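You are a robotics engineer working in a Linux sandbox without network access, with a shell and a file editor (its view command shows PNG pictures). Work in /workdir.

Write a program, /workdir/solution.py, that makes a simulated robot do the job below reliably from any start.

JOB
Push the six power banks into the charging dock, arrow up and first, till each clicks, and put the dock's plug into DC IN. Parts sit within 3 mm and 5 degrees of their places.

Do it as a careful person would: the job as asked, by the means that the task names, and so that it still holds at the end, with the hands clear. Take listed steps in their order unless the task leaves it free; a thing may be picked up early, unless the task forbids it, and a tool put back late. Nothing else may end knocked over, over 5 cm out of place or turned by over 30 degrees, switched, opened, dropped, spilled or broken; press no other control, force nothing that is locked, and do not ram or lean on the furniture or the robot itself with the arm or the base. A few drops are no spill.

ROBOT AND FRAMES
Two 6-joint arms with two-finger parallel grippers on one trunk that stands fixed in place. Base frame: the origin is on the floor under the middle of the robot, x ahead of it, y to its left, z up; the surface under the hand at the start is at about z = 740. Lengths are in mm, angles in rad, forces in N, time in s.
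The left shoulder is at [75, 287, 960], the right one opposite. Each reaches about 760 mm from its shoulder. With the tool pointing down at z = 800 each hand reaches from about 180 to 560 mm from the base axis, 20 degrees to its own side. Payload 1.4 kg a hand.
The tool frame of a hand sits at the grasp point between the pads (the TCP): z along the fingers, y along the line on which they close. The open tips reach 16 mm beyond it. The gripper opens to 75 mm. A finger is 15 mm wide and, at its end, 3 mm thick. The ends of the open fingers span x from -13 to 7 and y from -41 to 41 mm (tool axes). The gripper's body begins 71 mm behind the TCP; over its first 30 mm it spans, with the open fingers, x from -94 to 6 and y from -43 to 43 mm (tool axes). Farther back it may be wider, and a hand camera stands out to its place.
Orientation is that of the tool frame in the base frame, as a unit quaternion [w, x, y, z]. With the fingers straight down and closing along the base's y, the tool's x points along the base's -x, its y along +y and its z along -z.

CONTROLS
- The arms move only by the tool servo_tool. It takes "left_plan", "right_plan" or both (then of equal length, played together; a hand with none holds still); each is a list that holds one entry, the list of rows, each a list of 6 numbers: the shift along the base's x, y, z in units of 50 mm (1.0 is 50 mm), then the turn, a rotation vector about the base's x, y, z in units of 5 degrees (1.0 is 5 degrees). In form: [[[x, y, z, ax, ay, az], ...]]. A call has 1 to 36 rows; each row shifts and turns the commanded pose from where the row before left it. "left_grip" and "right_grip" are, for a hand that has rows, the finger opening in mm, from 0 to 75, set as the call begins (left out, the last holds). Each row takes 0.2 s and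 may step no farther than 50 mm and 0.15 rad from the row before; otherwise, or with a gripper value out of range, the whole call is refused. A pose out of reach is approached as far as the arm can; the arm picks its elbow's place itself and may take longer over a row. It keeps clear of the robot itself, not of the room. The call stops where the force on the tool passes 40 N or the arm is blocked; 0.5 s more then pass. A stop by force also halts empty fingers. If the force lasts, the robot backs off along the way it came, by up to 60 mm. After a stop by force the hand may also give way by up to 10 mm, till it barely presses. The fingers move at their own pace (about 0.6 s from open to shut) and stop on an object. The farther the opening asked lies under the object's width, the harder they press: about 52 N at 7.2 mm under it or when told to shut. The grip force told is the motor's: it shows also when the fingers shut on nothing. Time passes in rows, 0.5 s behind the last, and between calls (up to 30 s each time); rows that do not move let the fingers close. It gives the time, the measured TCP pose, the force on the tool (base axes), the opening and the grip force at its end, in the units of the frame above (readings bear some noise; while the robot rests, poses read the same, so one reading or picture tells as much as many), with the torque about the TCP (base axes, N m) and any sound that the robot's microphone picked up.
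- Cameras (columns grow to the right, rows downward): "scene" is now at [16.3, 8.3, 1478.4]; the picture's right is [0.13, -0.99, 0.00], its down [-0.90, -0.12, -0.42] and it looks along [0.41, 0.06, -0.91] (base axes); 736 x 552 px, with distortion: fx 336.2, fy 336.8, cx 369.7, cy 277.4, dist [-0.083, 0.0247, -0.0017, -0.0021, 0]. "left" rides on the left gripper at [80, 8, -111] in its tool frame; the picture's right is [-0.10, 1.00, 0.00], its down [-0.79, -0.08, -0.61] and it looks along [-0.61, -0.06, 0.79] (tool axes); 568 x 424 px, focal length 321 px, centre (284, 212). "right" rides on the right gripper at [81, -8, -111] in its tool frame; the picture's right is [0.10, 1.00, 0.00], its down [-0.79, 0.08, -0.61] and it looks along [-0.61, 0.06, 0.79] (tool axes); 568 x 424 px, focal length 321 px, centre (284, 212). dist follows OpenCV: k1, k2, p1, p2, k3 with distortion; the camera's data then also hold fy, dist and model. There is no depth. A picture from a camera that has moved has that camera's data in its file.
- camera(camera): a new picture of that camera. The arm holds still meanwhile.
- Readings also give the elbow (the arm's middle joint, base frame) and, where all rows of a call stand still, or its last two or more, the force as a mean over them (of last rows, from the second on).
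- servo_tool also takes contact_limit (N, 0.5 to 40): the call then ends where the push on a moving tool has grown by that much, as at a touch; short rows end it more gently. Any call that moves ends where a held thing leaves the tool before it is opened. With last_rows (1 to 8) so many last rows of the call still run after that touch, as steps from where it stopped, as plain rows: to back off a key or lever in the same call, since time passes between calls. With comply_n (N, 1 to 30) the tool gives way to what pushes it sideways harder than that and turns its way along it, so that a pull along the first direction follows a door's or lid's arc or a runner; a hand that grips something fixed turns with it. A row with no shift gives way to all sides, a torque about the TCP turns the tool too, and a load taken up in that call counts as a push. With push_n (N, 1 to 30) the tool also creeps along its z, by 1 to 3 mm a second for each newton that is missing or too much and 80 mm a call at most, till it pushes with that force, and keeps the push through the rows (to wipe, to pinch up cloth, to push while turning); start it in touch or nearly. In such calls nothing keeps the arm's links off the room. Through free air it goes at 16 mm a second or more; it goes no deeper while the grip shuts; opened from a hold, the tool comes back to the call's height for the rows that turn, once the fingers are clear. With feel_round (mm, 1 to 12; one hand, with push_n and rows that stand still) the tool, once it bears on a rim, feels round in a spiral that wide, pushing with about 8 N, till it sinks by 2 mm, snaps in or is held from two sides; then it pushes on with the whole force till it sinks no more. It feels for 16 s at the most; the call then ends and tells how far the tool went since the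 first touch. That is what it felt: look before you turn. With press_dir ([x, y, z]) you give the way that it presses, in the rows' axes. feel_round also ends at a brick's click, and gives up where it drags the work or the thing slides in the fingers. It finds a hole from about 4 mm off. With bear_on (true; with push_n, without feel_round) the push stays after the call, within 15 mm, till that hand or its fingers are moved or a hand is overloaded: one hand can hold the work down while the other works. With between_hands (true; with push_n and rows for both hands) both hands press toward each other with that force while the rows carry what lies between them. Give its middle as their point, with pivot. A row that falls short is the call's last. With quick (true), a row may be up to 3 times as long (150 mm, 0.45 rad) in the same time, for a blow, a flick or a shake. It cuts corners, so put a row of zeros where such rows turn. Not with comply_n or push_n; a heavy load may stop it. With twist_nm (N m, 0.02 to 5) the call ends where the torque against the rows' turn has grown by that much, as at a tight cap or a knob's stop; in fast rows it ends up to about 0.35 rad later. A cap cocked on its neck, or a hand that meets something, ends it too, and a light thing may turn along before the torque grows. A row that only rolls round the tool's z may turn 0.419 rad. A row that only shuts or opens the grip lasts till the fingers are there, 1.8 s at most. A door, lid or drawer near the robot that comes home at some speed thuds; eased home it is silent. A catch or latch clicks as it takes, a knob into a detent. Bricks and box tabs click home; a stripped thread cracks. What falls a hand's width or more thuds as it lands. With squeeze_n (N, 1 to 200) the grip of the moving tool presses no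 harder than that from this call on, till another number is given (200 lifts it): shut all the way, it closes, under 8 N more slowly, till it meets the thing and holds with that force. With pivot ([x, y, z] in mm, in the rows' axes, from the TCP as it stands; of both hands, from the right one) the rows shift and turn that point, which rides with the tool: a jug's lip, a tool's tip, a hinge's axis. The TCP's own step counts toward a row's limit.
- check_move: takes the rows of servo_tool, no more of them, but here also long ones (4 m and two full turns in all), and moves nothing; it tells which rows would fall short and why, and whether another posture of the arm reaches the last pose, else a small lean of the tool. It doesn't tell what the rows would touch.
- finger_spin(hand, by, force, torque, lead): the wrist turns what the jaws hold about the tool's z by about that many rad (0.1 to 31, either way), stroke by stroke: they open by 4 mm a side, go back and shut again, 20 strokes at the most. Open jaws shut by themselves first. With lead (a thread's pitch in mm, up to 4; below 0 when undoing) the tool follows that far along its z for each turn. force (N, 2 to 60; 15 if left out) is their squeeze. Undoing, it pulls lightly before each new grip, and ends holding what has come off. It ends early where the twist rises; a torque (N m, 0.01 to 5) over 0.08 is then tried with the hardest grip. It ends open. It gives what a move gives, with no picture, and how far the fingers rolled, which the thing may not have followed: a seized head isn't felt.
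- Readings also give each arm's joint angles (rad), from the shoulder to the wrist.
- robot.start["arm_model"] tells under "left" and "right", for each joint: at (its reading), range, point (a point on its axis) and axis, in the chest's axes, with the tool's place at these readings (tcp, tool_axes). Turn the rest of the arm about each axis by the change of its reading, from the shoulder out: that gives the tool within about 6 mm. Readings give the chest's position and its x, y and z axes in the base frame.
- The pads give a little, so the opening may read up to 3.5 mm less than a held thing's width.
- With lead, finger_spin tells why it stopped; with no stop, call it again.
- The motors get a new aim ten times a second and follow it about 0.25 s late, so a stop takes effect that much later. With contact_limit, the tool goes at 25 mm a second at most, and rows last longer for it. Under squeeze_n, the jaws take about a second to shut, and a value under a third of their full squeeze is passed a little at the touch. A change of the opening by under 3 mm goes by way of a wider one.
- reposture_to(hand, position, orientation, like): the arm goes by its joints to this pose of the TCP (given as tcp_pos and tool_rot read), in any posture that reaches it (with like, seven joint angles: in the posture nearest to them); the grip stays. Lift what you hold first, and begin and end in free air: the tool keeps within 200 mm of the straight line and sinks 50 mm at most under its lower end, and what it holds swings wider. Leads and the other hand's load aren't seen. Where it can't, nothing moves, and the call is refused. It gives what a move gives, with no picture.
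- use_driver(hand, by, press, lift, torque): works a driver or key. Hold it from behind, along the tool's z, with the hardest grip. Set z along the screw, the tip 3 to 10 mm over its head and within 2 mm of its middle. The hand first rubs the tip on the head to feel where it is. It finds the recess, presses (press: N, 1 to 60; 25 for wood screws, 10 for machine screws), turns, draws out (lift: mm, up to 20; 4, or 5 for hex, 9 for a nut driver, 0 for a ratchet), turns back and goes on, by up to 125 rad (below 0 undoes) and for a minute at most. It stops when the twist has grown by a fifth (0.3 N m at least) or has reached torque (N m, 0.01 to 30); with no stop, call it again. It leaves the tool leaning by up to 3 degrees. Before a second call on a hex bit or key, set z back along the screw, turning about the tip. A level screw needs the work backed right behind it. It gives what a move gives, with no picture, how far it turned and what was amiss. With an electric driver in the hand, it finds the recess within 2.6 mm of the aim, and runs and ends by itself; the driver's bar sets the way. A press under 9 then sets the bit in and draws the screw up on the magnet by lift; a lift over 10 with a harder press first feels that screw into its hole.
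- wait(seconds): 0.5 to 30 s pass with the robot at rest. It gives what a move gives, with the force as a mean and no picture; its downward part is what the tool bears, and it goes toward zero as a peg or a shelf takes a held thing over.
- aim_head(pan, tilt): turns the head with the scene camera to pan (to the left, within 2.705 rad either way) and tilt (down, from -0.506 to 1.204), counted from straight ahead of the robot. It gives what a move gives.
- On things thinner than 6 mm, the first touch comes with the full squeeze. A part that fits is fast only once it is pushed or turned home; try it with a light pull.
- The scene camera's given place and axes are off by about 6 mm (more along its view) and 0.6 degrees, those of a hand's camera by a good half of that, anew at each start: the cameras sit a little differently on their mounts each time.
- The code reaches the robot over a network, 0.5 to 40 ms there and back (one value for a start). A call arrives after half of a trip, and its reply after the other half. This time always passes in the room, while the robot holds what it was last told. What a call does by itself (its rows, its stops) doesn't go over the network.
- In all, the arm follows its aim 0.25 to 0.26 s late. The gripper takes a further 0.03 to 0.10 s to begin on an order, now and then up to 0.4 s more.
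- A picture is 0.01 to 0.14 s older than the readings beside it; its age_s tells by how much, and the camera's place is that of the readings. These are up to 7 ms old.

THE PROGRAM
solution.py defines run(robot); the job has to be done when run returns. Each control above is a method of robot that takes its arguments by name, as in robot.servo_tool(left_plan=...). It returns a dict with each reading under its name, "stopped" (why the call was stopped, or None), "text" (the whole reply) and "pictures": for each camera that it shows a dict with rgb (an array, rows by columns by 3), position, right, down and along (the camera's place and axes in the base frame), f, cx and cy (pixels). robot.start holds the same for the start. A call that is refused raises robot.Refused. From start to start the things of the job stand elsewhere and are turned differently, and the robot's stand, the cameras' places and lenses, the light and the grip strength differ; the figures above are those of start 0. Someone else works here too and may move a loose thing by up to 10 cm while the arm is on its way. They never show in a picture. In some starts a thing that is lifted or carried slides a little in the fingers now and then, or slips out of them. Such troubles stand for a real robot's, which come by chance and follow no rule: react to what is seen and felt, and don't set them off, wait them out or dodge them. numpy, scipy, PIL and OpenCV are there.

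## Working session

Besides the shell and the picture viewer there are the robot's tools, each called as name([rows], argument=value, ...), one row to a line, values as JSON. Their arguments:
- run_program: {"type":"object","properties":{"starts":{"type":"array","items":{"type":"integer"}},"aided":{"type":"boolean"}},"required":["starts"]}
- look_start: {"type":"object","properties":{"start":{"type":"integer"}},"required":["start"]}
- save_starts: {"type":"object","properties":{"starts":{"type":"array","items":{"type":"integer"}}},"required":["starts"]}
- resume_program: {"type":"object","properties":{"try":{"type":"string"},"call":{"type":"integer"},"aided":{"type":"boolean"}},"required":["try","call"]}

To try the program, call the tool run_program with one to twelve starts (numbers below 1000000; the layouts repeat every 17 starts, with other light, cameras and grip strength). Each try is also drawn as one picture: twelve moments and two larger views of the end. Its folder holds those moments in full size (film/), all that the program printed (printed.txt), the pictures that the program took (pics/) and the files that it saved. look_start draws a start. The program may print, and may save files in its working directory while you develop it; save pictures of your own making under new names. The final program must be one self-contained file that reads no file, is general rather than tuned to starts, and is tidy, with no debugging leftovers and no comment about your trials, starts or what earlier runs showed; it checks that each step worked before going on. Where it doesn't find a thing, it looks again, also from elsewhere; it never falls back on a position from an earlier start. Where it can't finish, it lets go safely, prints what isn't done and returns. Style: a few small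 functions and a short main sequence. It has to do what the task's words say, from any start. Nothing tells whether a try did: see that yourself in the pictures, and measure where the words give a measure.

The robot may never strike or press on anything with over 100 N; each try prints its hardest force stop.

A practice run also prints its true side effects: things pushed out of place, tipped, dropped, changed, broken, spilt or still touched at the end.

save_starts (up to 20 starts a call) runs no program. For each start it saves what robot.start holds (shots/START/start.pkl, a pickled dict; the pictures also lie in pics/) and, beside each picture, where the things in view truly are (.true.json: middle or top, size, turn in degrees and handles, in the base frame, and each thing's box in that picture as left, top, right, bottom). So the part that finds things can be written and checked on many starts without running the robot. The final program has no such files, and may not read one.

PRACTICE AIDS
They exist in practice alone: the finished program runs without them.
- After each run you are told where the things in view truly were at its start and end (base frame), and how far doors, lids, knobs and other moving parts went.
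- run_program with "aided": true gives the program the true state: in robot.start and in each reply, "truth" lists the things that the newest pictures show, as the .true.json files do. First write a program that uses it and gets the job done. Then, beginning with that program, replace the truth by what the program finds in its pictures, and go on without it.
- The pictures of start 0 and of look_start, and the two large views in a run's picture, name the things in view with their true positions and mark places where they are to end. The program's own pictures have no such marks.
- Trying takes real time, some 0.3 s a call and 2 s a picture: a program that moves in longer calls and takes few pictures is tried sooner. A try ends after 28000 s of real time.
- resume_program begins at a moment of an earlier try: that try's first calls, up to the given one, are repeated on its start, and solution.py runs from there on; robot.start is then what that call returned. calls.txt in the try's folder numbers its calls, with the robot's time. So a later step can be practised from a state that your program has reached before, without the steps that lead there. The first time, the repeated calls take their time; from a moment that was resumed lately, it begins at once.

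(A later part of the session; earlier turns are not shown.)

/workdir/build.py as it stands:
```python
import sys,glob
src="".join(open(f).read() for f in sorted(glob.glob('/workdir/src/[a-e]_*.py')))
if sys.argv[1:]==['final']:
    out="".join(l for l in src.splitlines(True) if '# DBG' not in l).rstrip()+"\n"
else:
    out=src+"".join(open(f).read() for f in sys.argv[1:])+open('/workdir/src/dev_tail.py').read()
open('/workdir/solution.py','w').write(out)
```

```bash
cd /workdir && cat src/d_job.py
```

```text
# ---------------------------------------------------------------- looking

def park(hand):
    hand.go(frame(170, 520 * hand.side, 1020) @ stance(0, 40 * hand.side), margin=12 if hand.taught else 30, gap=75)


def find(table, view, part, near):
    """The loose parts of this kind that a view shows on the table, best first."""
    camera = table.belief.camera(view)(table.belief.state)
    fitted = [(thing.pose, thing.part.size) for thing in table.things if thing.socket]
    poses = spot_parts(view, camera, part, near, [table.dock_box(), ROBOT_BASE] + fitted)
    return [pose for pose in poses if part is BANK or put(inv(table.belief.dock()), pose[:3, 3])[0] < 150]


def overviews(robot, hands):
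    """Views of the table: the head's first, then, for as long as more are asked for, some from elsewhere."""
    def head():
        return View("scene", robot.camera(camera="scene")["pictures"]["scene"])

    yield head()
    for pan, tilt in ((0.5, 1.1), (-0.4, 1.1), (0.1, 0.85), (0.1, 1.2)):
        robot.aim_head(pan=pan, tilt=tilt)
        view = head()
        robot.aim_head(pan=robot.start["head pan, tilt"][0], tilt=robot.start["head pan, tilt"][1])
        yield view
    for hand in hands:
        if hand.taught:
            hand.go(frame(330, 230 * hand.side, 990) @ stance(-10, -20 * hand.side))
            view = hand.look()
            park(hand)
            yield view


def note_loose(table, view, part, count):
    """Add the parts that a view shows to those that are known, up to count."""
    belief = table.belief
    for pose in find(table, view, part, (400, 50) if part is BANK else put(belief.dock(), JACK)):
        known = table.loose(part)
        if len(known) < count and all(norm((pose - thing.pose)[:3, 3]) > 35 for thing in known):
            sight = belief.sight(view, lambda state: pose, match_part(part), (3, 2), (10, 10, 0.5, 0.1, 0.1, 6))
            if sight.share > 0.3:
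                table.things.append(Thing(part, pose @ sight.pose))


def survey(robot, table, hands, part):
    """With the arms out of the way, find the dock and the loose parts; look again if some of one kind are missing."""
    for hand in hands:
        park(hand)
    belief, table.things = table.belief, [thing for thing in table.things if thing.socket]
    counts = {kind.name: sum(s.part is kind and not table.fitted(s) for s in SOCKETS) for kind in (BANK, PLUG)}
    for view in overviews(robot, hands):
        if belief.first_dock is None:
            belief.first_dock = spot_dock(view)
            if belief.first_dock is None:
                continue
            belief.adopt(belief.sight(view, belief.dock, match_label, (6, 3)), 0.4)
        for kind in (BANK, PLUG):
            note_loose(table, view, kind, counts[kind.name])
        say("survey", counts, [twist(t.pose)[[0, 1, 5]].round().astype(int).tolist() for t in table.things if not t.socket])  # DBG
        if len(table.loose(part)) == counts[part.name]:
            return
    if belief.first_dock is None:
        raise Setback("the dock is not in sight")


def see_dock(hand, view, hint=None):
    """Refine the belief from the marks on the dock's face."""
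    sight = hand.belief.sight(view, hand.belief.dock, match_face, (7, 4, 3), hint=hint)
    return hand.belief.adopt(sight, 0.09 if hand.taught else 0.25)


def blank_orange(hand, view, without=None):
    """Blank the slots with their strips, and the other banks, whose edges would mislead."""
    table, camera = hand.table, inv(hand.belief.camera(view)(hand.belief.state))
    for slot in SLOTS:
        view.cover(view.chroma, camera @ hand.belief.dock() @ frame(*slot + [0, 0, 2]), np.array([1, 60, 28]), np.nan)
    for thing in table.things:
        if thing.part is BANK and thing is not without:
            hidden = BANK.depth * (thing.socket is not None)
            view.cover(view.chroma, camera @ thing.pose @ frame(-hidden / 2), BANK.size + (6 - hidden, 3, 3), np.nan)


def teach(hand):
    """Learn how the arm truly stands from views of the dock's face."""
    belief = hand.belief
    x, y, z, tilt = grid([-260, -150, -105], np.arange(-400, 401, 25), [170, 200], [12, 25]).T
    seen = 0
    for best_y, best_tilt in ((70, 12), (-70, 25), (0, 25), (140, 25)):
        tools = belief.dock() @ frame(x, y, z) @ stance(tilt, np.degrees(np.arctan2(-y, 60 - x)))
        cost = np.abs(y - best_y) + 8 * np.abs(tilt - best_tilt) + z - 2 * x
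        cost += 100 * np.maximum(12 - hand.slack(tools, 75, hand.table.boxes()), 0)
        hand.go(tools[cost.argmin()], margin=30)
        view = hand.look()
        guess = inv(belief.camera(view)(belief.state)) @ belief.dock()
        seen += (seen > 0 and see_dock(hand, view)) or see_dock(hand, view, search_dock(view, guess))
        if seen == 2:
            break
    hand.taught = seen > 0
    park(hand)
    if not hand.taught:
        raise Setback(f"the {hand.name} hand's camera doesn't find the dock")


def see_lying(hand, view, thing):
    """The thing as the hand's camera finds it on the table now."""
    belief = hand.belief
    for pose in find(hand.table, view, thing.part, thing.pose[:2, 3]):
        if distance(pose, thing.pose) < 70 and norm((pose - thing.pose)[:3, 3]) < 30:
            sight = belief.sight(view, lambda state: pose, match_part(thing.part), (10, 5, 3), (20, 20, 0.7, 0.2, 0.2, 10))
            say("lying", sight.share, twist(inv(thing.pose) @ pose @ sight.pose))  # DBG
            if belief.adopt(sight, 0.35):
                return Thing(thing.part, pose @ sight.pose)
            hand.table.askew.append(thing.pose)
            raise Setback(f"the {thing.part.name} does not lie flat")
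    raise Setback(f"the {thing.part.name} is no longer where it was")


def see_fitted(hand, view, thing):
    """The bank as the hand's camera finds it in its slot now."""
    table, (part, _, socket) = hand.table, thing
    blank_orange(hand, view, without=thing)

    def sight_at(depth):
        return depth, hand.belief.sight(view, lambda state: table.entering(socket, depth, state), match_close(part, depth),
                                        (10, 5, 3), (6, 0.4, 1, 0.3, 1.2, 0.4))

    depth, sight = max(map(sight_at, (25, 35, 45, 55, 65)), key=lambda pair: pair[1].share)
    say("fitted", sight.share, depth + twist(sight.pose)[0], twist(sight.pose))  # DBG
    if hand.belief.adopt(sight, 0.35):
        return Thing(part, table.entering(socket, depth) @ sight.pose, socket)
    table.replace(thing)
    raise Setback(f"there is no {part.name} in {socket.name}")


def see_held(hand, view):
    """Measure how the load sits between the fingers, where it may have slid or swung."""
    belief, (part, last, _) = hand.belief, hand.load
    tool = belief.bias(hand.name, hand.read)
    blank_orange(hand, view)
    for swing in (0, 8, -8, 16, -16, 26, -26, 40, -40):
        grip = frame(*PAD, ry=swing) @ frame(*-PAD) @ last
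        sight = belief.sight(view, lambda state: tool(state) @ hand.read @ grip, match_close(part), (12, 6, 3, 3),
                             (4, 1.5, 2, 2, 4, 2))
        say("held", sight.share, swing, twist(sight.pose))  # DBG
        if belief.adopt(sight, 0.36):
            hand.load = Thing(part, grip @ sight.pose)
            return True
    return False


# ---------------------------------------------------------------- steps

def take(plan):
    """Close the fingers on a thing, looking at it on the way down."""
    _, hand, thing, grasp, _ = plan
    table, belief, part = hand.table, hand.belief, thing.part
    for height in (70, 28):
        above = frame(z=height) @ thing.pose @ grasp.taking
        if height == 28 or hand.slack(above[None], 75, table.boxes())[0] > 4:
            hand.go(above, gap=part.opening)
            view, tool = hand.look(), belief.bias(hand.name, hand.read)
            belief.adopt(belief.sight(view, lambda state: tool(state) @ hand.read, match_fingertips(hand.gap), (24, 4)), 1)
            see_dock(hand, view)
            old, thing = thing, (see_fitted if thing.socket else see_lying)(hand, view, thing)
            table.replace(old, thing)
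    goal = thing.pose @ grasp.taking
    if hand.slack(goal[None], part.opening, table.boxes(without=thing))[0] < 0:
        raise Setback(f"there is no room for the hand at the {part.name}")
    hand.move(frame(z=22) @ goal)
    hand.move(goal, pace=5, contact_limit=14)
    say("down", twist(inv(goal) @ hand.pose()))  # DBG
    if (hand.pose() - goal)[2, 3] > 4:
        raise Setback(f"the fingers don't get down round the {part.name}")
    hand.grip(0)
    say("gap", hand.gap)  # DBG
    if abs(hand.gap - part.size[1]) > 3.5:
        hand.grip(part.opening)
        raise Setback(f"the fingers don't hold the {part.name} squarely")
    table.replace(thing)
    hand.load, hand.clicked = Thing(part, inv(grasp.holding)), False


def lift(hand):
    hand.move(frame(z=34) @ hand.pose(), pace=8)
    see_held(hand, hand.look())


def release(hand, socket=None):
    """Open the fingers and draw them back from the load, which stays in a socket or on the table."""
    part, grip, _ = hand.load
    hand.table.things.append(Thing(part, hand.pose() @ grip, socket))
    if socket and hand.clicked:
        hand.table.done.add(socket.name)
    hand.load = None
    hand.grip(part.size[1] + 13)
    hand.move(frame(z=18) @ hand.pose() @ frame(z=-18), pace=10)


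def put_down(hand, spot):
    hand.go(hand.carrying(frame(z=22) @ spot))
    see_held(hand, hand.look())
    hand.move(hand.carrying(frame(z=12) @ spot), hand.carrying(frame(z=-1.5) @ spot), pace=5, contact_limit=10)
    release(hand)


def drag(plan):
    _, hand, thing, grasp, spot = plan
    touch = thing.pose @ grasp.taking
    hand.go(frame(z=45) @ touch, gap=0)
    hand.move(frame(z=-5) @ touch, pace=5, contact_limit=8)
    say("touch", twist(inv(thing.pose) @ hand.pose() @ frame(z=16)))  # DBG
    reply = hand.move(frame(*(spot - thing.pose)[:3, 3]) @ hand.pose(), pace=4, touching=True, push_n=6)
    say("dragged", twist(inv(spot) @ hand.pose() @ frame(z=16)), reply[hand.name + "_ft_force"])  # DBG
    hand.move(frame(z=35) @ hand.pose(), pace=10)


def nose(hand, socket):
    """Where the load's nose is, and how it is turned, counted from the socket's mouth."""
    reach = socket.part.nose
    return twist(inv(hand.table.entering(socket, reach)) @ hand.pose() @ hand.load.pose @ frame(reach))


def slide(hand, socket, *depths, rise=0., **options):
    """Move the load along the socket's axis."""
    poses = [hand.carrying(frame(z=rise) @ hand.table.entering(socket, depth)) for depth in depths]
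    reply = hand.move(*poses, touching=depths[-1] > 0, **options)
    say("slide", depths, nose(hand, socket), reply[hand.name + "_ft_force"])  # DBG


def press(hand, socket, force):
    """Push the load home with a slight wiggle and ease off. The aim allows for how the soft joints bend."""
    mouth, rows = hand.table.entering(socket, socket.part.nose), np.arange(36)
    ramp = np.interp(rows, [-1, 9, 30, 34], [0, 1, 1, 0])
    way = np.interp(rows, [12, 28], [0, np.clip(socket.part.depth - nose(hand, socket)[0], 5, 10)])
    phase, wiggle = np.radians(60) * rows, 2 * np.minimum(2 * ramp, 1)
    forces = np.c_[force * ramp, wiggle * np.sin(phase), wiggle * np.cos(phase)] @ mouth[:3, :3].T
    axes, points, _ = linkage(hand.pose(), hand.side)
    angles = torques(axes, points, mouth[:3, 3], forces) / STIFFNESS[:, None]
    tools = bent(axes, points, angles) @ frame(*np.outer(mouth[:3, 0], way)) @ hand.pose()
    reply = hand.servo(hand.belief.read(hand.name, tools), touching=True, contact_limit=28)
    say("press", force, nose(hand, socket), reply[hand.name + "_ft_force"], (reply["stopped"] or "")[:18])  # DBG


def align(hand, socket, rise, within):
    """Bring the load's nose close before the socket's mouth, and make sure of it by a look."""
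    def aligned():
        off = nose(hand, socket)
        return off[0] > -7 and np.abs(off[1:3] - (0, rise)).max() < within and np.abs(off[3:]).max() < 1.5

    for attempt in range(20):
        if attempt % 5 == 0 or aligned():
            view = hand.look()
            seen = see_dock(hand, view) and (socket.part is PLUG or see_held(hand, view))
            say("align", seen, nose(hand, socket))  # DBG
            if seen and aligned():
                return
        slide(hand, socket, -14, -4, rise=rise, pace=5)
    raise Setback(f"the {socket.part.name} can't be lined up with {socket.name}")


def enter(hand, socket):
    """Get the bank's nose into the slot."""
    hand.go(hand.carrying(hand.table.entering(socket, -15)))
    for _ in range(4):
        align(hand, socket, 1, 1.1)
        slide(hand, socket, 16, rise=1, pace=3, contact_limit=12)
        if nose(hand, socket)[0] > 9:
            return
        slide(hand, socket, -12, pace=5)
    raise Setback(f"the {socket.part.name} doesn't go into {socket.name}")


def push(hand, socket):
    """Push the bank in till it clicks, or as far as there is room for the hand."""
    table, depths = hand.table, np.arange(20, BANK.depth + 1)
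    room = hand.slack(hand.carrying(table.entering(socket, depths)), hand.gap + 10, table.boxes())
    if room[-1] < 1.5:
        return slide(hand, socket, depths[room > 3].max(initial=PART_WAY - 4), rise=1, pace=4, contact_limit=15)
    slide(hand, socket, BANK.depth - 5, rise=1, pace=5, contact_limit=15)
    for force in (9, 12, 14):
        press(hand, socket, force)
        if hand.clicked:
            return


def plug_in(hand, socket):
    """Set the barrel into the jack, which the plug hides but for a first look from below, and press it home."""
    hand.go(hand.carrying(frame(z=-11) @ hand.table.entering(socket, -15)))
    for rise in (1, 2, 0, 1.5, 3, -1):
        align(hand, socket, rise, 0.8)
        slide(hand, socket, 5, rise=rise, pace=2)
        for force in (10, 13):
            if abs(nose(hand, socket)[2] - 1) < 4:
                press(hand, socket, force)
        if hand.clicked:
            return
        slide(hand, socket, -12, rise=nose(hand, socket)[2], pace=4)
    raise Setback(f"the plug doesn't go into {socket.name}")


def next_plan(robot, hands, socket):
    """The next move toward a filled socket, with the other hand out of the way."""
    table = hands[0].table
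    thing = table.fitted(socket)
    if not thing:
        survey(robot, table, hands, socket.part)
        return choose(hands, socket)
    seated = table.entering(socket, socket.part.depth)
    plan = best(best_grasp(hand, thing, room_on_table(hand, thing, thing.pose, room_at(hand, thing, [seated])))
                for hand in hands)
    if plan.hand is None:
        raise Setback(f"no hand has room at {socket.name}")
    for hand in hands:
        if hand is not plan.hand:
            park(hand)
    return plan


def carry_out(plan, socket):
    hand = plan.hand
    if plan.grasp.holding is None:
        return drag(plan)
    take(plan)
    if not plan.thing.socket:
        lift(hand)
        if plan.spot is not None:
            return put_down(hand, plan.spot)
        (enter if socket.part is BANK else plug_in)(hand, socket)
    if socket.part is BANK:
        push(hand, socket)
    release(hand, socket)


def advance(robot, hands, socket):
    """One move: bring a part within reach, put it into the socket, or push it home."""
    plan, tried = next_plan(robot, hands, socket), hands[0].table.tried
    say("PLAN", socket.name, plan.hand.name, plan.score, twist(plan.thing.pose)[[0, 1, 5]].round(), "drag" if plan.grasp.holding is None else "grasp", twist(plan.grasp.taking @ frame(*PAD) @ inv(stance(0))).round(), plan.spot is not None and twist(plan.spot)[[0, 1, 5]].round())  # DBG
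    tried.append(plan)
    carry_out(plan, socket)
    tried.pop()


def recover(hand, socket):
    """After a setback, leave a load in its socket or on a free spot, and draw the hand clear."""
    if not hand.load:
        return hand.move(frame(z=25 * (hand.pose()[2, 3] < 880)) @ hand.pose(), pace=8)
    off = nose(hand, socket)
    if norm(off[1:3]) < 20 and off[0] > -10:
        if off[0] > 30 or hand.clicked:
            return release(hand, socket)
        slide(hand, socket, -15, rise=off[2], pace=5)
    spots = np.array(free_spots(hand.table, Thing(hand.load.part, hand.pose() @ hand.load.pose)))
    if not len(spots):
        raise Setback("there is no free spot on the table")
    put_down(hand, spots[np.minimum(hand.slack(hand.carrying(spots), hand.gap + 13, hand.table.boxes()), 4).argmax()])


def attempt(robot, step, *arguments):
    """Run a step and tell whether it went through."""
    try:
        step(*arguments)
        return True
    except (Setback, robot.Refused) as setback:
        say("SETBACK", step.__name__, setback)  # DBG
        print(f"{step.__name__}: {setback}")
        return False


def fill(robot, table, hands, socket):
    """Work on a socket till its part has clicked home, or till there have been too many setbacks."""
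    table.tried, setbacks = [], 0
    for _ in range(14):
        if socket.name in table.done or setbacks == 7:
            return
        if not attempt(robot, advance, robot, hands, socket):
            setbacks += 1
            for hand in hands:
                any(attempt(robot, recover, hand, socket) for _ in range(3))


def run(robot):
    table = Table()
    hands = [Hand(robot, name, table) for name in SIDES]
    if any(attempt(robot, survey, robot, table, hands, BANK) for _ in range(2)):
        ready = [hand for hand in hands if any(attempt(robot, teach, hand) for _ in range(2))]
        for socket in SOCKETS if ready else []:
            fill(robot, table, ready, socket)
    for hand in hands:
        attempt(robot, park, hand)
    robot.camera(camera="scene")  # DBG
    missing = [socket.name for socket in SOCKETS if socket.name not in table.done]
    print("Not done: " + ", ".join(missing) if missing else "All six power banks and the plug have clicked home.")
```

```bash
cd /workdir && cat src/dev_tail.py && cat tmp/sum.py && cat tmp/nt.sh && python build.py && (time python tmp/sim.py 1 2>&1 | tail -30)
```

```text
# ---- dev wrapper
import pickle, traceback, time
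np.set_printoptions(precision=2, suppress=True, linewidth=200)
DEBUG, LOG, NOTES = [], [], []


def say(*a):
    NOTES.append(f"[{len(LOG) - 1}] " + " ".join(f"{x:.2f}" if isinstance(x, float) else str(x) for x in a))


class Logged:
    def __init__(self, robot):
        self.robot, self.start, self.Refused = robot, robot.start, robot.Refused
        LOG.append(("start", {}, robot.start))

    def __getattr__(self, name):
        def call(**k):
            r = getattr(self.robot, name)(**k)
            for d in DEBUG:
                d.setdefault("call", len(LOG) - 1)
            LOG.append((name, k, {a: b for a, b in r.items() if a != "pictures" or name == "camera"}))
            if r.get("stopped"):
                say("STOP", r["stopped"][:110])
            if r.get("heard"):
                say("HEARD", r["heard"])
            return r
        return call


_run = globals().get("dev_run") or run


def run(robot):
    try:
        _run(Logged(robot))
    except Exception:
        say(traceback.format_exc())
        print(traceback.format_exc()[-600:])
    finally:
        for d in DEBUG:
            d.setdefault("call", len(LOG) - 1)
        light = [dict(call=d["call"], kind=d["kind"], seen=d["seen"], jump=d["jump"], error=d["error"],
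                      pixels=d["m"].pixels, points=d["m"].points, sought=d["m"].sought) for d in DEBUG]
        for _, _, r in LOG[1:]:
            for p in r.get("pictures", {}).values():
                p.pop("rgb", None)
        pickle.dump((LOG, light, KEEP), open("log.pkl", "wb"))
        open("notes.txt", "w").write("\n".join(NOTES) + "\n")


KEEP = {}
# python tmp/sum.py RUNNO : one compact line of events per start
import sys,glob,re
for d in sorted(glob.glob(f'/workdir/runs/{int(sys.argv[1]):03d}_*')):
    out=[];n={}
    for l in open(d+'/notes.txt'):
        m=re.match(r'\[(\d+)\] (\w+) ?(.*)',l)
        if not m: out.append(l.strip()[:80]);continue
        c,k,r=m.groups()
        if k=='PLAN':
            w=r.replace('slot ','').replace('DC IN','P').split();out.append(f"| {w[0]}{w[1][0]}@{c}"+('D' if 'drag' in r else '' if r.endswith('False') else '>'))
        elif k=='SETBACK': out.append(f'!{c}:'+r.replace('advance ','').replace('the power bank ','')[:45])
        elif k=='HEARD': out.append('*' if r=='snap' else f'<{r[:25]}>')
        elif k=='STOP': out.append('c' if 'as much as' in r else 'SLIP' if 'left the tool' in r else f'STOP{c}:'+r[28:60])
        elif k=='press': out.append('p')
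        elif k=='align': out.append('a' if 'True' in r else 'A?')
        elif k=='held' and float(r.split()[0])<.36: out.append('h')
        elif k=='Traceback': out.append('TRACEBACK')
    print(d.split('/')[-1],re.sub(r'(?<=\b[aph*c]) (?=[aph*c]( |$))','',' '.join(out)).replace(' |','|')[:900])
#!/bin/bash
# nt.sh RUNGLOB [grep pattern]
for d in /workdir/runs/$1*; do echo "== $d"; sed -e 's/np.True_/T/g;s/np.False_/F/g;s/True/T/g;s/False/F/g;s/np.float64//g;s/stopped in row.*as much as was asked.*/contact/;s/  */ /g;s/\[ /[/g;s/ \]/]/g' $d/notes.txt | grep -E "${2:-.}" | cut -c1-${3:-170}; done
Still running in the background as job /tmp/bash_jobs.1000/9bbd9945d239 (pid 4848).
```

```bash
tail -22 /tmp/bash_jobs.1000/9bbd9945d239/stdout | cut -c1-330; cat /tmp/bash_jobs.1000/9bbd9945d239/stderr
```

```text
leaflet order: lower row, upper row, plug.  bank 104x52x18, arrow dir = truth yaw+90.  base box x -78..160, |y|<430, z 800..860
camera box in tool: centre (86,+-8,-123) r~20; finger side outline tool (x,z): (1,14)(-10,13)(-38,-20)(-58,-39)(-97,-52)(10,-57); thickness 3@14 8@-11 12@-23 19.5@-40 27.5@-57
arm error = joint offsets (J1 ~2, J5 ~3, J7 ~5 deg) + small sag; camera() reply has no readings; tmp/lay.pkl = true layouts
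build: python build.py [tmp/devN.py] | final ; overlay: python tmp/ov.py RUNNO ncols scale calls.. -> tmp/a.png ; notes in runs/*/notes.txt
run 008: pick+align+enter works first time (slot z true ~ 775?)
0 94s rt65 rows1216 hi107 det222 l3/a0t42r l8/a-35t42+ r7/a0t42 l8/a-35t42+ l4/a-10t32 l8/a-35t42+ l12/a-40t32 r6/a30t28> r12/a-40t32 l-1/a30t39rB> r12/a-40t32 r12/a-6t38
1 55s rt33 rows960 hi137 det278 l4/a-35t21rB> l11/a-35t42 l9/a-10t38 l8/a-35t42+ l11/a-35t42 l12/a-40t32 l8/a-10t21 l9/a-40t32+ l6/a-35t4 l9/a-40t32+ l2/a-6t42r
2 40s rt25 rows926 hi99 det172 l8/a-35t42r r11/a-35t42 r9/a-28t32 r8/a-35t42+ l12/a-40t32 r10/a-10t32 r9/a-40t32+ r6/a-10t35r r9/a-40t32+ r12/a-6t38
3 91s rt66 rows1182 hi106 det344 l6/a20t32> l9/a-10t38 l8/a-35t42+ r5/a0t42 l8/a-35t42+ l9/a-10t38 l8/a-35t42+ l12/a-40t32 l12/a-40t32 l6/a30t0> r12/a-40t32 r12/a-6t38
4 59s rt45 rows995 hi126 det443 l8/a-40t42r l9/a-28t32 l8/a-35t42+ r11/a-35t42 r12/a-40t32 l12/a-40t32 l6/a30t28> r11/a-40t28 r12/a-6t38
5 80s rt57 rows1391 hi110 det551 r3/a-10t35r l8/a-35t42+ l7/a0t42 l8/a-35t42+ l4/a0t7B> r7/a0t42 r8/a-35t42+ r9/a-40t32r l6/a-28t42> r11/a-40t28 l5/a30t0> r8/a-10t24 r9/a-40t32+ r12/a-6t38
6 34s rt24 rows839 hi107 det203 l11/a-40t38 l11/a-35t42 r11/a-35t42 l12/a-40t32 l12/a-40t32 r11/a-40t28 r12/a-6t38
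7 34s rt23 rows897 hi113 det242 l4/a0t42r l8/a-35t42+ r11/a-35t42 r9/a-28t32 r8/a-35t42+ l12/a-40t32 l12/a-40t32 r8/a-35t39r r12/a-6t38
8 65s rt44 rows988 hi154 det258 l4/a-28t42r l8/a-28t38 l8/a-35t42+ r6/a-35t38 l12/a-40t32 l12/a-40t32 r6/a20t0> r11/a-40t24 r12/a-6t38
9 78s rt60 rows1225 hi135 det507 r9/a-10t38 l8/a-35t42+ l9/a-10t38 l8/a-35t42+ l9/a-10t38 l8/a-35t42+ l12/a-40t32 l10/a-10t32 l9/a-40t32+ r6/a30t0> r9/a-10t24 l9/a-40t32+ r12/a-6t38
10 39s rt24 rows906 hi88 det405 r11/a-40t38 l11/a-35t42 l11/a-35t42 l12/a-40t32 l9/a-10t28 l9/a-40t32+ l6/a-35t4 l9/a-40t32+ r12/a-6t38
11 46s rt26 rows978 hi90 det236 l11/a-35t42 r11/a-35t42 l11/a-35t42 l12/a-40t32 l12/a-40t32 l6/a30t18> r9/a-10t24 r9/a-40t32+ r12/a-6t38
12 47s rt26 rows1053 hi114 det332 l11/a-40t38 r11/a-35t42 l11/a-35t42 l12/a-40t32 l6/a-10t4> l10/a-10t32 l9/a-40t32+ l6/a-10t4> l10/a-10t32 l9/a-40t32+ r12/a-6t38
13 21s rt13 rows915 hi87 det254 l11/a-35t42 l11/a-35t42 r11/a-35t42 l12/a-40t32 r12/a-40t32 l8/a-20t42 r9/a-40t32+ r12/a-6t38
14 27s rt15 rows933 hi101 det275 l11/a-40t38 l11/a-40t38 r11/a-35t42 l12/a-40t32 l10/a-10t32 l9/a-40t32+ r9/a-10t24 l9/a-40t32+ r12/a-6t38
15 32s rt23 rows862 hi113 det349 r11/a-40t38 l8/a-40t42r l9/a-40t35 l12/a-40t32 l12/a-40t32 l12/a-40t32 r12/a-6t38
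16 30s rt18 rows953 hi109 det386 r11/a-35t42 l11/a-35t42 l11/a-35t42 l12/a-40t32 l12/a-40t32 l6/a20t32> l9/a-10t24 l9/a-40t32+ r12/a-6t38

real	14m31.763s
user	14m16.482s
sys	0m5.930s
```

run_program(starts=[51,37,39,25])

```text
start 51: the program ran to its end; ended at 736 s after 311 calls; force stops 0; side effects: none; picture: runs/020_start51/film.png
truly, at the start (base frame, mm): rental power bank middle [438.0, 203.0, 749.0], turned -77.0 degrees; rental power bank middle [498.0, 333.0, 749.0], turned -100.0 degrees; rental power bank middle [277.0, 131.0, 749.0], turned -50.0 degrees; rental power bank middle [327.0, 329.0, 749.0], turned -119.0 degrees; rental power bank middle [212.0, -15.0, 749.0], turned -13.0 degrees; rental power bank middle [344.0, -48.0, 749.0], turned -169.0 degrees; dock plug middle [365.0, -269.0, 747.0], turned -89.0 degrees; dock cord middle [415.0, -390.0, 743.0]; dock leaflet middle [654.0, -20.0, 873.0], turned -81.0 degrees
truly, at the end (base frame, mm): rental power bank middle [421.0, -28.0, 774.0], turned -90.0 degrees; rental power bank middle [421.0, 50.0, 822.0], turned -90.0 degrees; rental power bank middle [421.0, -28.0, 822.0], turned -90.0 degrees; rental power bank middle [421.0, -106.0, 774.0], turned -90.0 degrees; rental power bank middle [421.0, -106.0, 822.0], turned -90.0 degrees; rental power bank middle [421.0, 50.0, 774.0], turned -90.0 degrees; dock plug middle [395.0, -173.0, 799.0], turned -88.0 degrees; dock cord middle [433.0, -336.0, 753.0]
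All six power banks and the plug have clicked home.

start 37: the program ran to its end; ended at 718 s after 286 calls; force stops 0; side effects: none; picture: runs/020_start37/film.png
truly, at the start (base frame, mm): rental power bank middle [421.0, 156.0, 749.0], turned -96.0 degrees; rental power bank middle [451.0, 267.0, 749.0], turned -101.0 degrees; rental power bank middle [317.0, 73.0, 749.0], turned -85.0 degrees; rental power bank middle [231.0, 210.0, 749.0], turned -75.0 degrees; rental power bank middle [311.0, -90.0, 749.0], turned -33.0 degrees; rental power bank middle [316.0, -239.0, 749.0], turned -174.0 degrees; dock plug middle [412.0, -346.0, 747.0], turned -95.0 degrees; dock leaflet middle [623.0, -14.0, 873.0], turned -91.0 degrees; dock cord middle [426.0, -447.0, 743.0]
truly, at the end (base frame, mm): rental power bank middle [421.0, -156.0, 774.0], turned -90.0 degrees; rental power bank middle [421.0, 0.0, 822.0], turned -90.0 degrees; rental power bank middle [421.0, -78.0, 822.0], turned -90.0 degrees; rental power bank middle [421.0, -156.0, 822.0], turned -90.0 degrees; rental power bank middle [421.0, 0.0, 774.0], turned -90.0 degrees; rental power bank middle [421.0, -78.0, 774.0], turned -90.0 degrees; dock plug middle [395.0, -222.0, 799.0], turned -89.0 degrees; dock cord middle [434.0, -382.0, 753.0]
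advance: the power bank is no longer where it was
All six power banks and the plug have clicked home.

start 39: the program ran to its end; ended at 1949 s after 876 calls; force stops 0; side effects: none; picture: runs/020_start39/film.png
truly, at the start (base frame, mm): rental power bank middle [424.0, 58.0, 749.0], turned -71.0 degrees; rental power bank middle [406.0, 190.0, 749.0], turned -91.0 degrees; rental power bank middle [275.0, -7.0, 749.0], turned -82.0 degrees; rental power bank middle [240.0, 170.0, 749.0], turned -115.0 degrees; rental power bank middle [223.0, -129.0, 749.0], turned 11.0 degrees; rental power bank middle [244.0, -322.0, 749.0], turned 154.0 degrees; dock plug middle [422.0, -384.0, 747.0], turned -92.0 degrees; dock cord middle [428.0, -493.0, 743.0]
truly, at the end (base frame, mm): rental power bank middle [384.0, -49.0, 773.0], turned -92.0 degrees; rental power bank middle [421.0, -128.0, 774.0], turned -90.0 degrees; rental power bank middle [421.0, -50.0, 822.0], turned -90.0 degrees; rental power bank middle [421.0, -206.0, 822.0], turned -90.0 degrees; rental power bank middle [421.0, -206.0, 774.0], turned -90.0 degrees; rental power bank middle [421.0, -128.0, 822.0], turned -90.0 degrees; dock plug middle [395.0, -272.0, 799.0], turned -90.0 degrees; dock cord middle [435.0, -430.0, 753.0]
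er: the left arm falls short of its way
recover: the left arm falls short of its way
recover: the right arm falls short of its way
advance: the right arm falls short of its way
recover: the left arm falls short of its way
recover: the left arm falls short of its way
recover: the left arm falls short of its way
recover: the right arm falls short of its way
advance: the power bank is no longer where it was
recover: there is no free spot on the table
recover: there is no free spot on the table
recover: there is no free spot on the table
advance: the power bank is no longer where it was
recover: there is no free spot on the table
recover: there is no free spot on the table
recover: there is no free spot on the table
advance: there is no power bank in slot 2
recover: the left arm falls short of its way
recover: the left arm falls short of its way
recover: the left arm falls short of its way
advance: the power bank is no longer where it was
recover: there is no free spot on the table
recover: there is no free spot on the table
recover: there is no free spot on the table
advance: the right arm falls short of its way
recover: the left arm falls short of its way
recover: the left arm falls short of its way
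recover: the left arm falls short of its way
recover: the right arm falls short of its way
advance: the right arm falls short of its way
recover: the left arm falls short of its way
recover: the left arm falls short of its way
recover: the left arm falls short of its way
recover: the right arm falls short of its way
advance: the right arm falls short of its way
recover: the left arm falls short of its way
recover: the left arm falls short of its way
recover: the left arm falls short of its way
recover: the right arm falls short of its way
recover: the right arm falls short of its way
advance: there is no power bank in slot 3
recover: the right arm falls short of its way
advance: the power bank is no longer where it was
advance: the power bank is no longer where it was
advance: the power bank is not between the fingers
advance: the right arm falls short of its way
recover: the right arm falls short of its way
advance: the right arm falls short of its way
recover: the right arm falls short of its way
recover: the right arm falls short of its way
advance: the left arm falls short of its way
recover: the left arm falls short of its way
advance: the power bank is no longer where it was
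advance: the power bank is no longer where it was
Not done: slot 1, slot 2, slot 3

start 25: the program ran to its end; ended at 694 s after 284 calls; force stops 0; side effects: none; picture: runs/020_start25/film.png
truly, at the start (base frame, mm): rental power bank middle [523.0, 188.0, 749.0], turned -116.0 degrees; rental power bank middle [519.0, 295.0, 749.0], turned -76.0 degrees; rental power bank middle [220.0, 112.0, 749.0], turned -70.0 degrees; rental power bank middle [365.0, 361.0, 749.0], turned -100.0 degrees; rental power bank middle [299.0, -16.0, 749.0], turned 22.0 degrees; rental power bank middle [368.0, -215.0, 749.0], turned -142.0 degrees; dock plug middle [419.0, -312.0, 747.0], turned -88.0 degrees; dock cord middle [427.0, -403.0, 743.0]
truly, at the end (base frame, mm): rental power bank middle [421.0, -106.0, 774.0], turned -90.0 degrees; rental power bank middle [421.0, 50.0, 822.0], turned -90.0 degrees; rental power bank middle [421.0, -106.0, 822.0], turned -90.0 degrees; rental power bank middle [421.0, -28.0, 822.0], turned -90.0 degrees; rental power bank middle [421.0, -28.0, 774.0], turned -90.0 degrees; rental power bank middle [421.0, 50.0, 774.0], turned -90.0 degrees; dock plug middle [395.0, -172.0, 799.0], turned -89.0 degrees; dock cord middle [436.0, -327.0, 752.0]
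advance: the power bank is no longer where it was
advance: the power bank is no longer where it was
All six power banks and the plug have clicked home.
```

```bash
cd /workdir && python tmp/sum.py 20; tmp/nt.sh 020_start39 . 200 | head -90
```

```text
020_start25 | 1l@16> !20:is no longer where it was| 1r@25 aaa| 1r@45 * p| 2r@59 aa| 2l@77 * p| 3l@91> c| 3l@108 aaa| 3l@128 * p| 4l@142 aaa* p| 5l@165 aaa* p| 6l@189 !191:is no longer where it was| 6r@196D c| 6l@203>| 6r@220 aa* p| Pr@241 aaaaaaaap* p
020_start37 | 1l@16>| 1l@33 !35:is no longer where it was| 1r@40 aa| 1r@59 * p| 2l@73 aaa| 2l@96 * p| 3l@110 aaa| 3l@131 * p| 4l@145 aa* p| 5l@166>| 5r@183 aaa| 5l@204 * p| 6l@218>| 6r@235 aa| 6l@253 * p| Pr@265 aap* p
020_start39 | 1l@16 aaa| 1l@36 !38:there is no power bank in slot 1| 1r@43 !45:is no longer where it was| 1l@50> !52:is no longer where it was| 1l@57 !67:the left arm falls short of its way !68:recover the left arm falls short of its way !69:recover the left arm falls short of its way !70:recover the left arm falls short of its way| 1r@75 aaaa !109:can't be lined up with slot 1 STOP110:d): the arm was blocked; the com !110:recover the left arm was stopped: stopped in  !111:recover the left arm falls short of its way !112:recover the left arm falls short of its way STOP113:: the arm was blocked (arm near  !113:recover the right arm was stopped: stopped in c| 1r@121 !131:the right arm falls short of its way !132:recover the left arm falls short of its way !133:recover the left arm falls short of its way !134:recover the left arm falls short of its way !135:recover the right arm falls short of its way|
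020_start51 | 1l@34 aaa| 1l@54 p* p| 2l@72 aaa| 2l@94 * p| 3l@111 aa| 3l@129 * p| 4l@146 aaa* p| 5l@173>| 5r@205 aa* p| 6l@245D c| 6r@252 aa| 6l@270 * p| Pr@284 aaaa* pp
== /workdir/runs/020_start39
[3] survey {'power bank': 6, 'plug': 1} [[437, 51, 19], [418, 183, 0], [287, -13, 7], [252, -332, -117], [231, -135, 101], [252, 167, -26]]
[16] survey {'power bank': 6, 'plug': 1} [[417, 56, 18], [400, 190, 0], [232, -326, -117], [267, -7, 7], [233, 171, -26], [213, -130, 101]]
[16] PLAN slot 1 left 0.81 [417. 56. 18.] grasp [-10. 0. 7. -8. -31. 2.] F
[18] lying 0.53 [1.6 -3.8 -0.1 -0.01 0. 0.74]
[20] lying 0.91 [-0.25 -0.57 0.37 -0.02 0.02 0.08]
[22] down [1.1 0.28 -1.03 -0.37 0.11 -0.02]
[23] gap 51.40
[25] held 0.85 0 [0.33 -0.49 0.58 -1.76 0.17 0.06]
[27] held 0.62 0 [0.2 -0.08 -0.82 -2.12 -1.53 0.3]
[27] align T [-12.51 1.29 2.93 -1.98 -1.41 0.37]
[28] slide (-14, -4) [-5.36 0.15 1.07 -0.03 -0.24 0.41] [-0.5, 1.7, -1.1]
[29] held 0.63 0 [0.11 -0.12 0.06 -0.26 -0.06 -0.04]
[29] align T [-6.23 -1.14 1.05 -0.33 -0.27 0.13]
[30] slide (-14, -4) [-3.62 0.01 1.09 -0.21 0.08 0.05] [-0.9, 1.7, -0.7]
[31] held 0.60 0 [0.17 0.01 0.08 -0.12 -0.07 0.07]
[31] align T [-3.67 0.03 1.34 -0.29 -0.01 0.1]
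[32] slide (16,) [14.25 -0.37 -0.36 0.01 0.29 -0.49] [-2.9, 2.1, 0.1]
[33] slide ((35.0),) [32.92 -0.05 -0.51 0.01 0.36 -0.35] [-2.7, 2.5, -0.5]
[36] PLAN slot 1 left 7.95 [380. -56. -1.] grasp [-35. 0. 3. 0. -42. 0.] F
[38] fitted 0.25 32.46 [7.46 0.1 -1.36 0.03 -1.19 -0.22]
[38] SETBACK advance there is no power bank in slot 1
[43] survey {'power bank': 6, 'plug': 1} [[269, -10, 7], [403, 186, -1], [232, -327, -117], [236, 169, -26], [214, -132, 101], [376, -56, -2], [404, -391, -5]]
[43] PLAN slot 1 right 0.74 [376. -56. -2.] grasp [0. 0. 3. 0. -42. 0.] F
[45] SETBACK advance the power bank is no longer where it was
[50] survey {'power bank': 6, 'plug': 1} [[268, -10, 7], [231, -328, -117], [402, 186, -1], [236, 170, -28], [213, -132, 100], [376, -57, -4], [403, -392, -5]]
[50] PLAN slot 1 left 1.41 [376. -57. -4.] grasp [-20. 0. 3. 0. -42. 0.] [307. -120. -51.]
[52] SETBACK advance the power bank is no longer where it was
[57] survey {'power bank': 6, 'plug': 1} [[268, -10, 7], [402, 186, -1], [230, -327, -118], [236, 170, -28], [212, -132, 100], [376, -57, -3], [403, -391, -5]]
[57] PLAN slot 1 left 5.91 [402. 186. -1.] grasp [0. 0. 3. 0. -42. 0.] F
[59] lying 0.52 [5.5 0.04 -0.1 0.02 -0.02 -0.18]
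[61] lying 0.92 [-1.98 -0.28 0.07 0.02 -0.02 0.1]
[63] down [1.07 -0.03 -1.6 -0.17 0.06 0.16]
[64] gap 51.50
[66] held 0.79 0 [0.44 0.29 0.11 0.38 -0.05 -0.23]
[67] SETBACK advance the left arm falls short of its way
[68] SETBACK recover the left arm falls short of its way
[69] SETBACK recover the left arm falls short of its way
[70] SETBACK recover the left arm falls short of its way
[75] survey {'power bank': 6, 'plug': 1} [[315, -174, 31], [268, -10, 7], [230, -327, -117], [235, 170, -27], [212, -132, 100], [376, -58, -1], [402, -392, -5]]
[75] PLAN slot 1 right 5.37 [315. -174. 31.] grasp [0. 0. 3. 0. -42. 0.] F
[77] lying 0.49 [1.85 -0.02 0.35 0. 0. -2.18]
[79] lying 0.59 [0.94 0.07 0.05 -0.01 -0.02 0.18]
[81] down [-1.33 -1.28 -1.16 0.07 -0.04 -0.06]
[82] gap 51.60
[84] held 0.62 0 [-0.63 -0.4 -0.7 -0.15 0.1 -0.11]
[86] held 0.73 0 [0.05 -0.29 -0.16 -0.47 0.13 0.]
[86] align T [-0.24 -2.14 17.23 -1.15 -3.74 -0.76]
[87] slide (-14, -4) [-0.79 -0.87 16.3 -0.69 -4.06 -0.81] [-4.9, -5.7, 20.0]
[88] slide (-14, -4) [-0.8 -0.37 16.19 -0.65 -4.03 -0.79] [-4.9, -4.2, 20.3]
[89] slide (-14, -4) [-0.9 -0.06 16.18 -0.47 -4.01 -0.85] [-4.7, -4.2, 19.5]
[90] slide (-14, -4) [-0.84 0.29 16.55 -0.44 -4.14 -0.83] [-5.0, -3.6, 19.5]
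[91] slide (-14, -4) [-0.8 0.49 16.49 -0.42 -4.12 -0.82] [-5.4, -3.4, 19.9]
[92] held 0.71 0 [0.12 0.14 0. -0.14 0.6 0.14]
[92] align T [0.13 0.14 17.14 -0.76 -3.8 -0.75]
[93] slide (-14, -4) [0.24 0.82 16.69 -0.75 -3.74 -0.63] [-4.4, -5.1, 16.3]
[94] slide (-14, -4) [0.29 0.94 16.61 -0.68 -3.7 -0.72] [-4.2, -3.7, 17.7]
[95] slide (-14, -4) [0.28 1.34 16.52 -0.58 -3.76 -0.56] [-4.0, -4.2, 18.4]
[96] slide (-14, -4) [0.19 1.52 16.5 -0.55 -3.73 -0.55] [-4.5, -4.4, 19.0]
[97] slide (-14, -4) [0.11 1.69 16.41 -0.53 -3.71 -0.55] [-4.5, -4.0, 18.6]
[98] held 0.76 0 [-0.19 -0.09 0.08 0.14 0.2 -0.04]
[98] align T [0.17 1.51 17.1 -0.56 -3.64 -0.51]
[99] slide (-14, -4) [0.14 1.95 16.79 -0.52 -3.49 -0.52] [-4.4, -3.0, 18.4]
[100] slide (-14, -4) [0.08 1.9 16.83 -0.44 -3.57 -0.63] [-4.3, -4.4, 18.0]
[101] slide (-14, -4) [0. 2.03 16.7 -0.41 -3.54 -0.64] [-4.1, -3.4, 17.1]
[102] slide (-14, -4) [0.04 2.23 16.56 -0.28 -3.51 -0.6] [-4.5, -3.5, 18.5]
[103] slide (-14, -4) [-0.01 2.25 16.48 -0.27 -3.5 -0.6] [-3.9, -3.3, 18.2]
[104] held 0.69 0 [-0.06 -0.1 0.05 0.02 0.05 0.1]
[104] align T [0.12 2.14 17.14 -0.4 -3.59 -0.47]
[105] slide (-14, -4) [0.05 2.27 16.96 -0.37 -3.55 -0.48] [-4.2, -2.2, 18.2]
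[106] slide (-14, -4) [-0.01 2.39 16.81 -0.34 -3.52 -0.49] [-3.6, -2.0, 17.5]
[107] slide (-14, -4) [-0.06 2.42 16.69 -0.31 -3.5 -0.49] [-3.9, -2.7, 18.1]
[108] slide (-14, -4) [-0. 2.53 16.7 -0.29 -3.48 -0.5] [-4.5, -2.5, 18.1]
[109] slide (-14, -4) [-0.03 2.54 16.62 -0.28 -3.47 -0.5] [-3.1, -2.0, 17.6]
[109] SETBACK advance the power bank can't be lined up with slot 1
[110] STOP stopped in row 25 (right hand): the arm was blocked; the commanded pose is now the measured one
[110] SETBACK recover the left arm was stopped: stopped in row 25 (right hand): the arm was blocked; the commanded pose is now the measured one
[111] SETBACK recover the left arm falls short of its way
[112] SETBACK recover the left arm falls short of its way
[113] STOP stopped in row 1 (left hand): the arm was blocked (arm near the other arm); the commanded pose is now the meas
[113] SETBACK recover the right arm was stopped: stopped in row 1 (left hand): the arm was blocked (arm near the other arm); the commanded pose is now the measured one
[115] held 0.63 0 [0.58 0.65 -6.08 0.75 0.69 0.14]
[116] STOP contact
[121] survey {'power bank': 6, 'plug': 1} [[267, -10, 7], [304, -192, 49], [230, -327, -118], [235, 170, -27], [212, -132, 101], [372, -55, -2], [402, -391, -5]]
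[121] PLAN slot 1 right 3.91 [304. -192. 49.] grasp [0. 0. 3. 0. -42. 0.] F
[123] lying 0.46 [2.56 -0.71 0.2 -0. 0. 0.51]
[125] lying 0.96 [-0.09 -0.06 0.31 -0.02 0.08 -0.]
[127] down [-0.21 0.68 0.32 0.06 0.12 -0.33]
[128] gap 51.70
[130] held 0.64 0 [-0.54 -0.24 1.19 0.07 -0.09 -0.18]
```

```bash
cd /workdir && cat tmp/ov.py | head -40; cat tmp/calls.py; python tmp/ov.py 020_start39 2 1 38 45 52 66 2>&1 | tail -3
```

```text
# overlay: python tmp/ov.py run ncols scale call [call...]
import sys,pickle,glob,cv2,numpy as np
run=glob.glob(f'/workdir/runs/{int(sys.argv[1]):03d}_*' if sys.argv[1].isdigit() else f'/workdir/runs/{sys.argv[1]}')[0];nc=int(sys.argv[2]);sc=float(sys.argv[3])
LOG,D,K=pickle.load(open(run+'/log.pkl','rb'));ims=[]
files=sorted(f for f in glob.glob(run+'/pics/*.png') if '/000_' not in f)
cams=[i for i,l in enumerate(LOG) if l[0]=='camera'];files=files[-len(cams):]
for c in (map(int,sys.argv[4:]) if sys.argv[4:] else cams):
    f=files[cams.index(c)];im=(255*(cv2.imread(f)/255.)**.65).astype(np.uint8);k=568*sc/im.shape[1]
    im=cv2.resize(im,(int(568*sc),int(424*sc)),interpolation=cv2.INTER_CUBIC)
    for d in D:
        if d['call']==c:
            for p,e in zip(d['pixels'],d['error']): cv2.circle(im,tuple(((p+.5)*k).astype(int)),1+(sc>1.4),(0,255,0) if abs(e)<1 else (0,0,255),-1)
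    if 'scene' not in f: im=np.ascontiguousarray(im[::-1,::-1])
    cv2.putText(im,str(c),(5,20),0,.6,(0,255,0),2);ims.append(im)
while len(ims)%nc: ims.append(ims[0]*0)
cv2.imwrite('/workdir/tmp/a.png',np.vstack([np.hstack(ims[i:i+nc]) for i in range(0,len(ims),nc)]))
import sys,pickle,glob,numpy as np
np.set_printoptions(precision=1,suppress=True,linewidth=200)
run=glob.glob(f'/workdir/runs/{int(sys.argv[1]):03d}_*' if sys.argv[1].isdigit() else f'/workdir/runs/{sys.argv[1]}')[0]
LOG,D,K=pickle.load(open(run+'/log.pkl','rb'));last=LOG[0][2]
for i,(n,k,r) in enumerate(LOG):
    if int(sys.argv[2])<=i<=int(sys.argv[3]) and n=='servo_tool':
        h='left' if 'left_plan' in k else 'right';R=np.array(k[h+'_plan'][0])
        print(i,h[0],len(R),'ask',R.sum(0)*[50,50,50,5,5,5],'got',np.array(r[h+'_tcp_pos'])-last[h+'_tcp_pos'],'at',r[h+'_tcp_pos'],'F',r[h+'_ft_force'],'gap',r[h+'_finger_gap'],{a:b for a,b in k.items() if 'plan' not in a},(r['stopped'] or '')[:70],'t',r['time'])
    if 'time' in r: last=r
```

View /workdir/tmp/a.png

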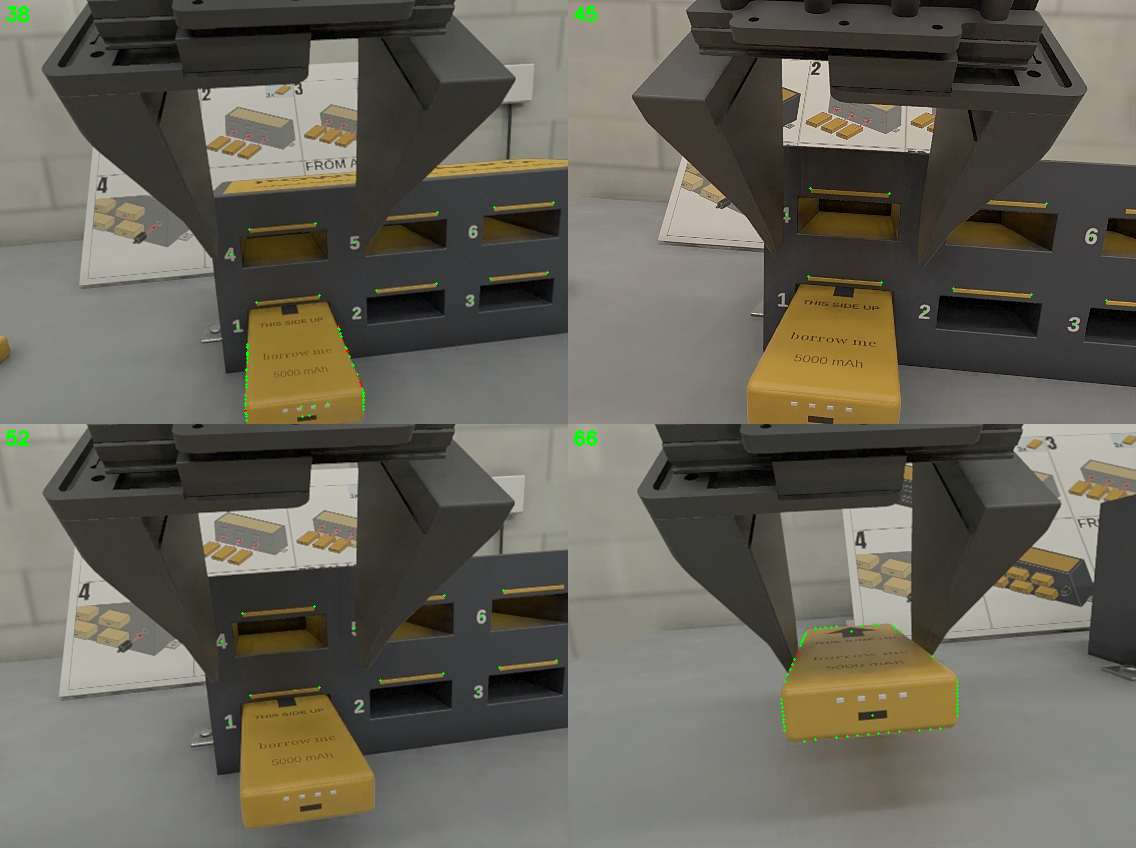

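```bash
cd /workdir && python tmp/calls.py 020_start39 64 74 | cut -c1-260
```

```text
64 l 4 ask [ 0.  0.  0. -0.  0.  0.] got [0.3 0.5 0. ] at [396.6, 190.2, 758.6] F [-0.4, 0.6, 1.3] gap 51.5 {'left_grip': 0.0}  t 141.1
65 l 6 ask [-0.1  0.  33.9 -0.  -0.  -0. ] got [-2.7  0.3 31.9] at [393.9, 190.5, 790.5] F [0.5, 0.4, -2.3] gap 51.5 {}  t 142.8
67 l 16 ask [ -66.  -243.1   -4.8   -0.6   -0.1    0.9] got [ -63.3 -197.3    1.4] at [330.6, -6.8, 791.9] F [-5.0, 14.3, 15.2] gap 51.5 {}  t 148.3
68 l 11 ask [ -20.6 -187.5   -4.9  -12.2   -2.5   50.7] got [ -15.4 -170.1  -11.4] at [315.2, -176.9, 780.5] F [0.1, 3.1, 0.4] gap 51.5 {}  t 150.4
69 l 5 ask [ -5.2 -17.5   6.5   6.3   6.5  16.9] got [-0.9 -0.4  1.4] at [314.3, -177.3, 781.9] F [0.4, -1.1, -1.1] gap 51.5 {}  t 151.2
70 l 5 ask [ -4.3 -17.1   5.1   6.5   6.3  16.6] got [-0.8  1.5 -1.2] at [313.5, -175.8, 780.7] F [0.8, -3.1, -2.7] gap 51.5 {}  t 152.1
71 r 2 ask [ 0. -0.  0. -0.  0. -0.] got [0. 0. 0.] at [181.5, -531.3, 1020.7] F [-0.4, 0.5, -0.5] gap 75.0 {}  t 153.0
72 l 36 ask [-116.2  573.2  205.4  -21.1   27.9   13.9] got [-113.1  572.   207.9] at [200.2, 396.5, 988.2] F [-1.8, -2.2, -2.2] gap 75.2 {'left_grip': 75.0}  t 169.7
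73 l 8 ask [-31.4 123.1  31.8  -4.8   3.3 -10.6] got [-32.6 123.1  32.3] at [167.6, 519.6, 1020.5] F [-0.4, -2.0, -1.1] gap 75.2 {'left_grip': 75.0}  t 171.9
74 r 2 ask [ 0.3  0.4 -0.2  0.1 -0.2  0.1] got [-0.6  0.2 -0.3] at [180.9, -531.1, 1020.4] F [-0.9, 1.1, -1.5] gap 75.0 {'right_grip': 75.0}  t 172.8
```

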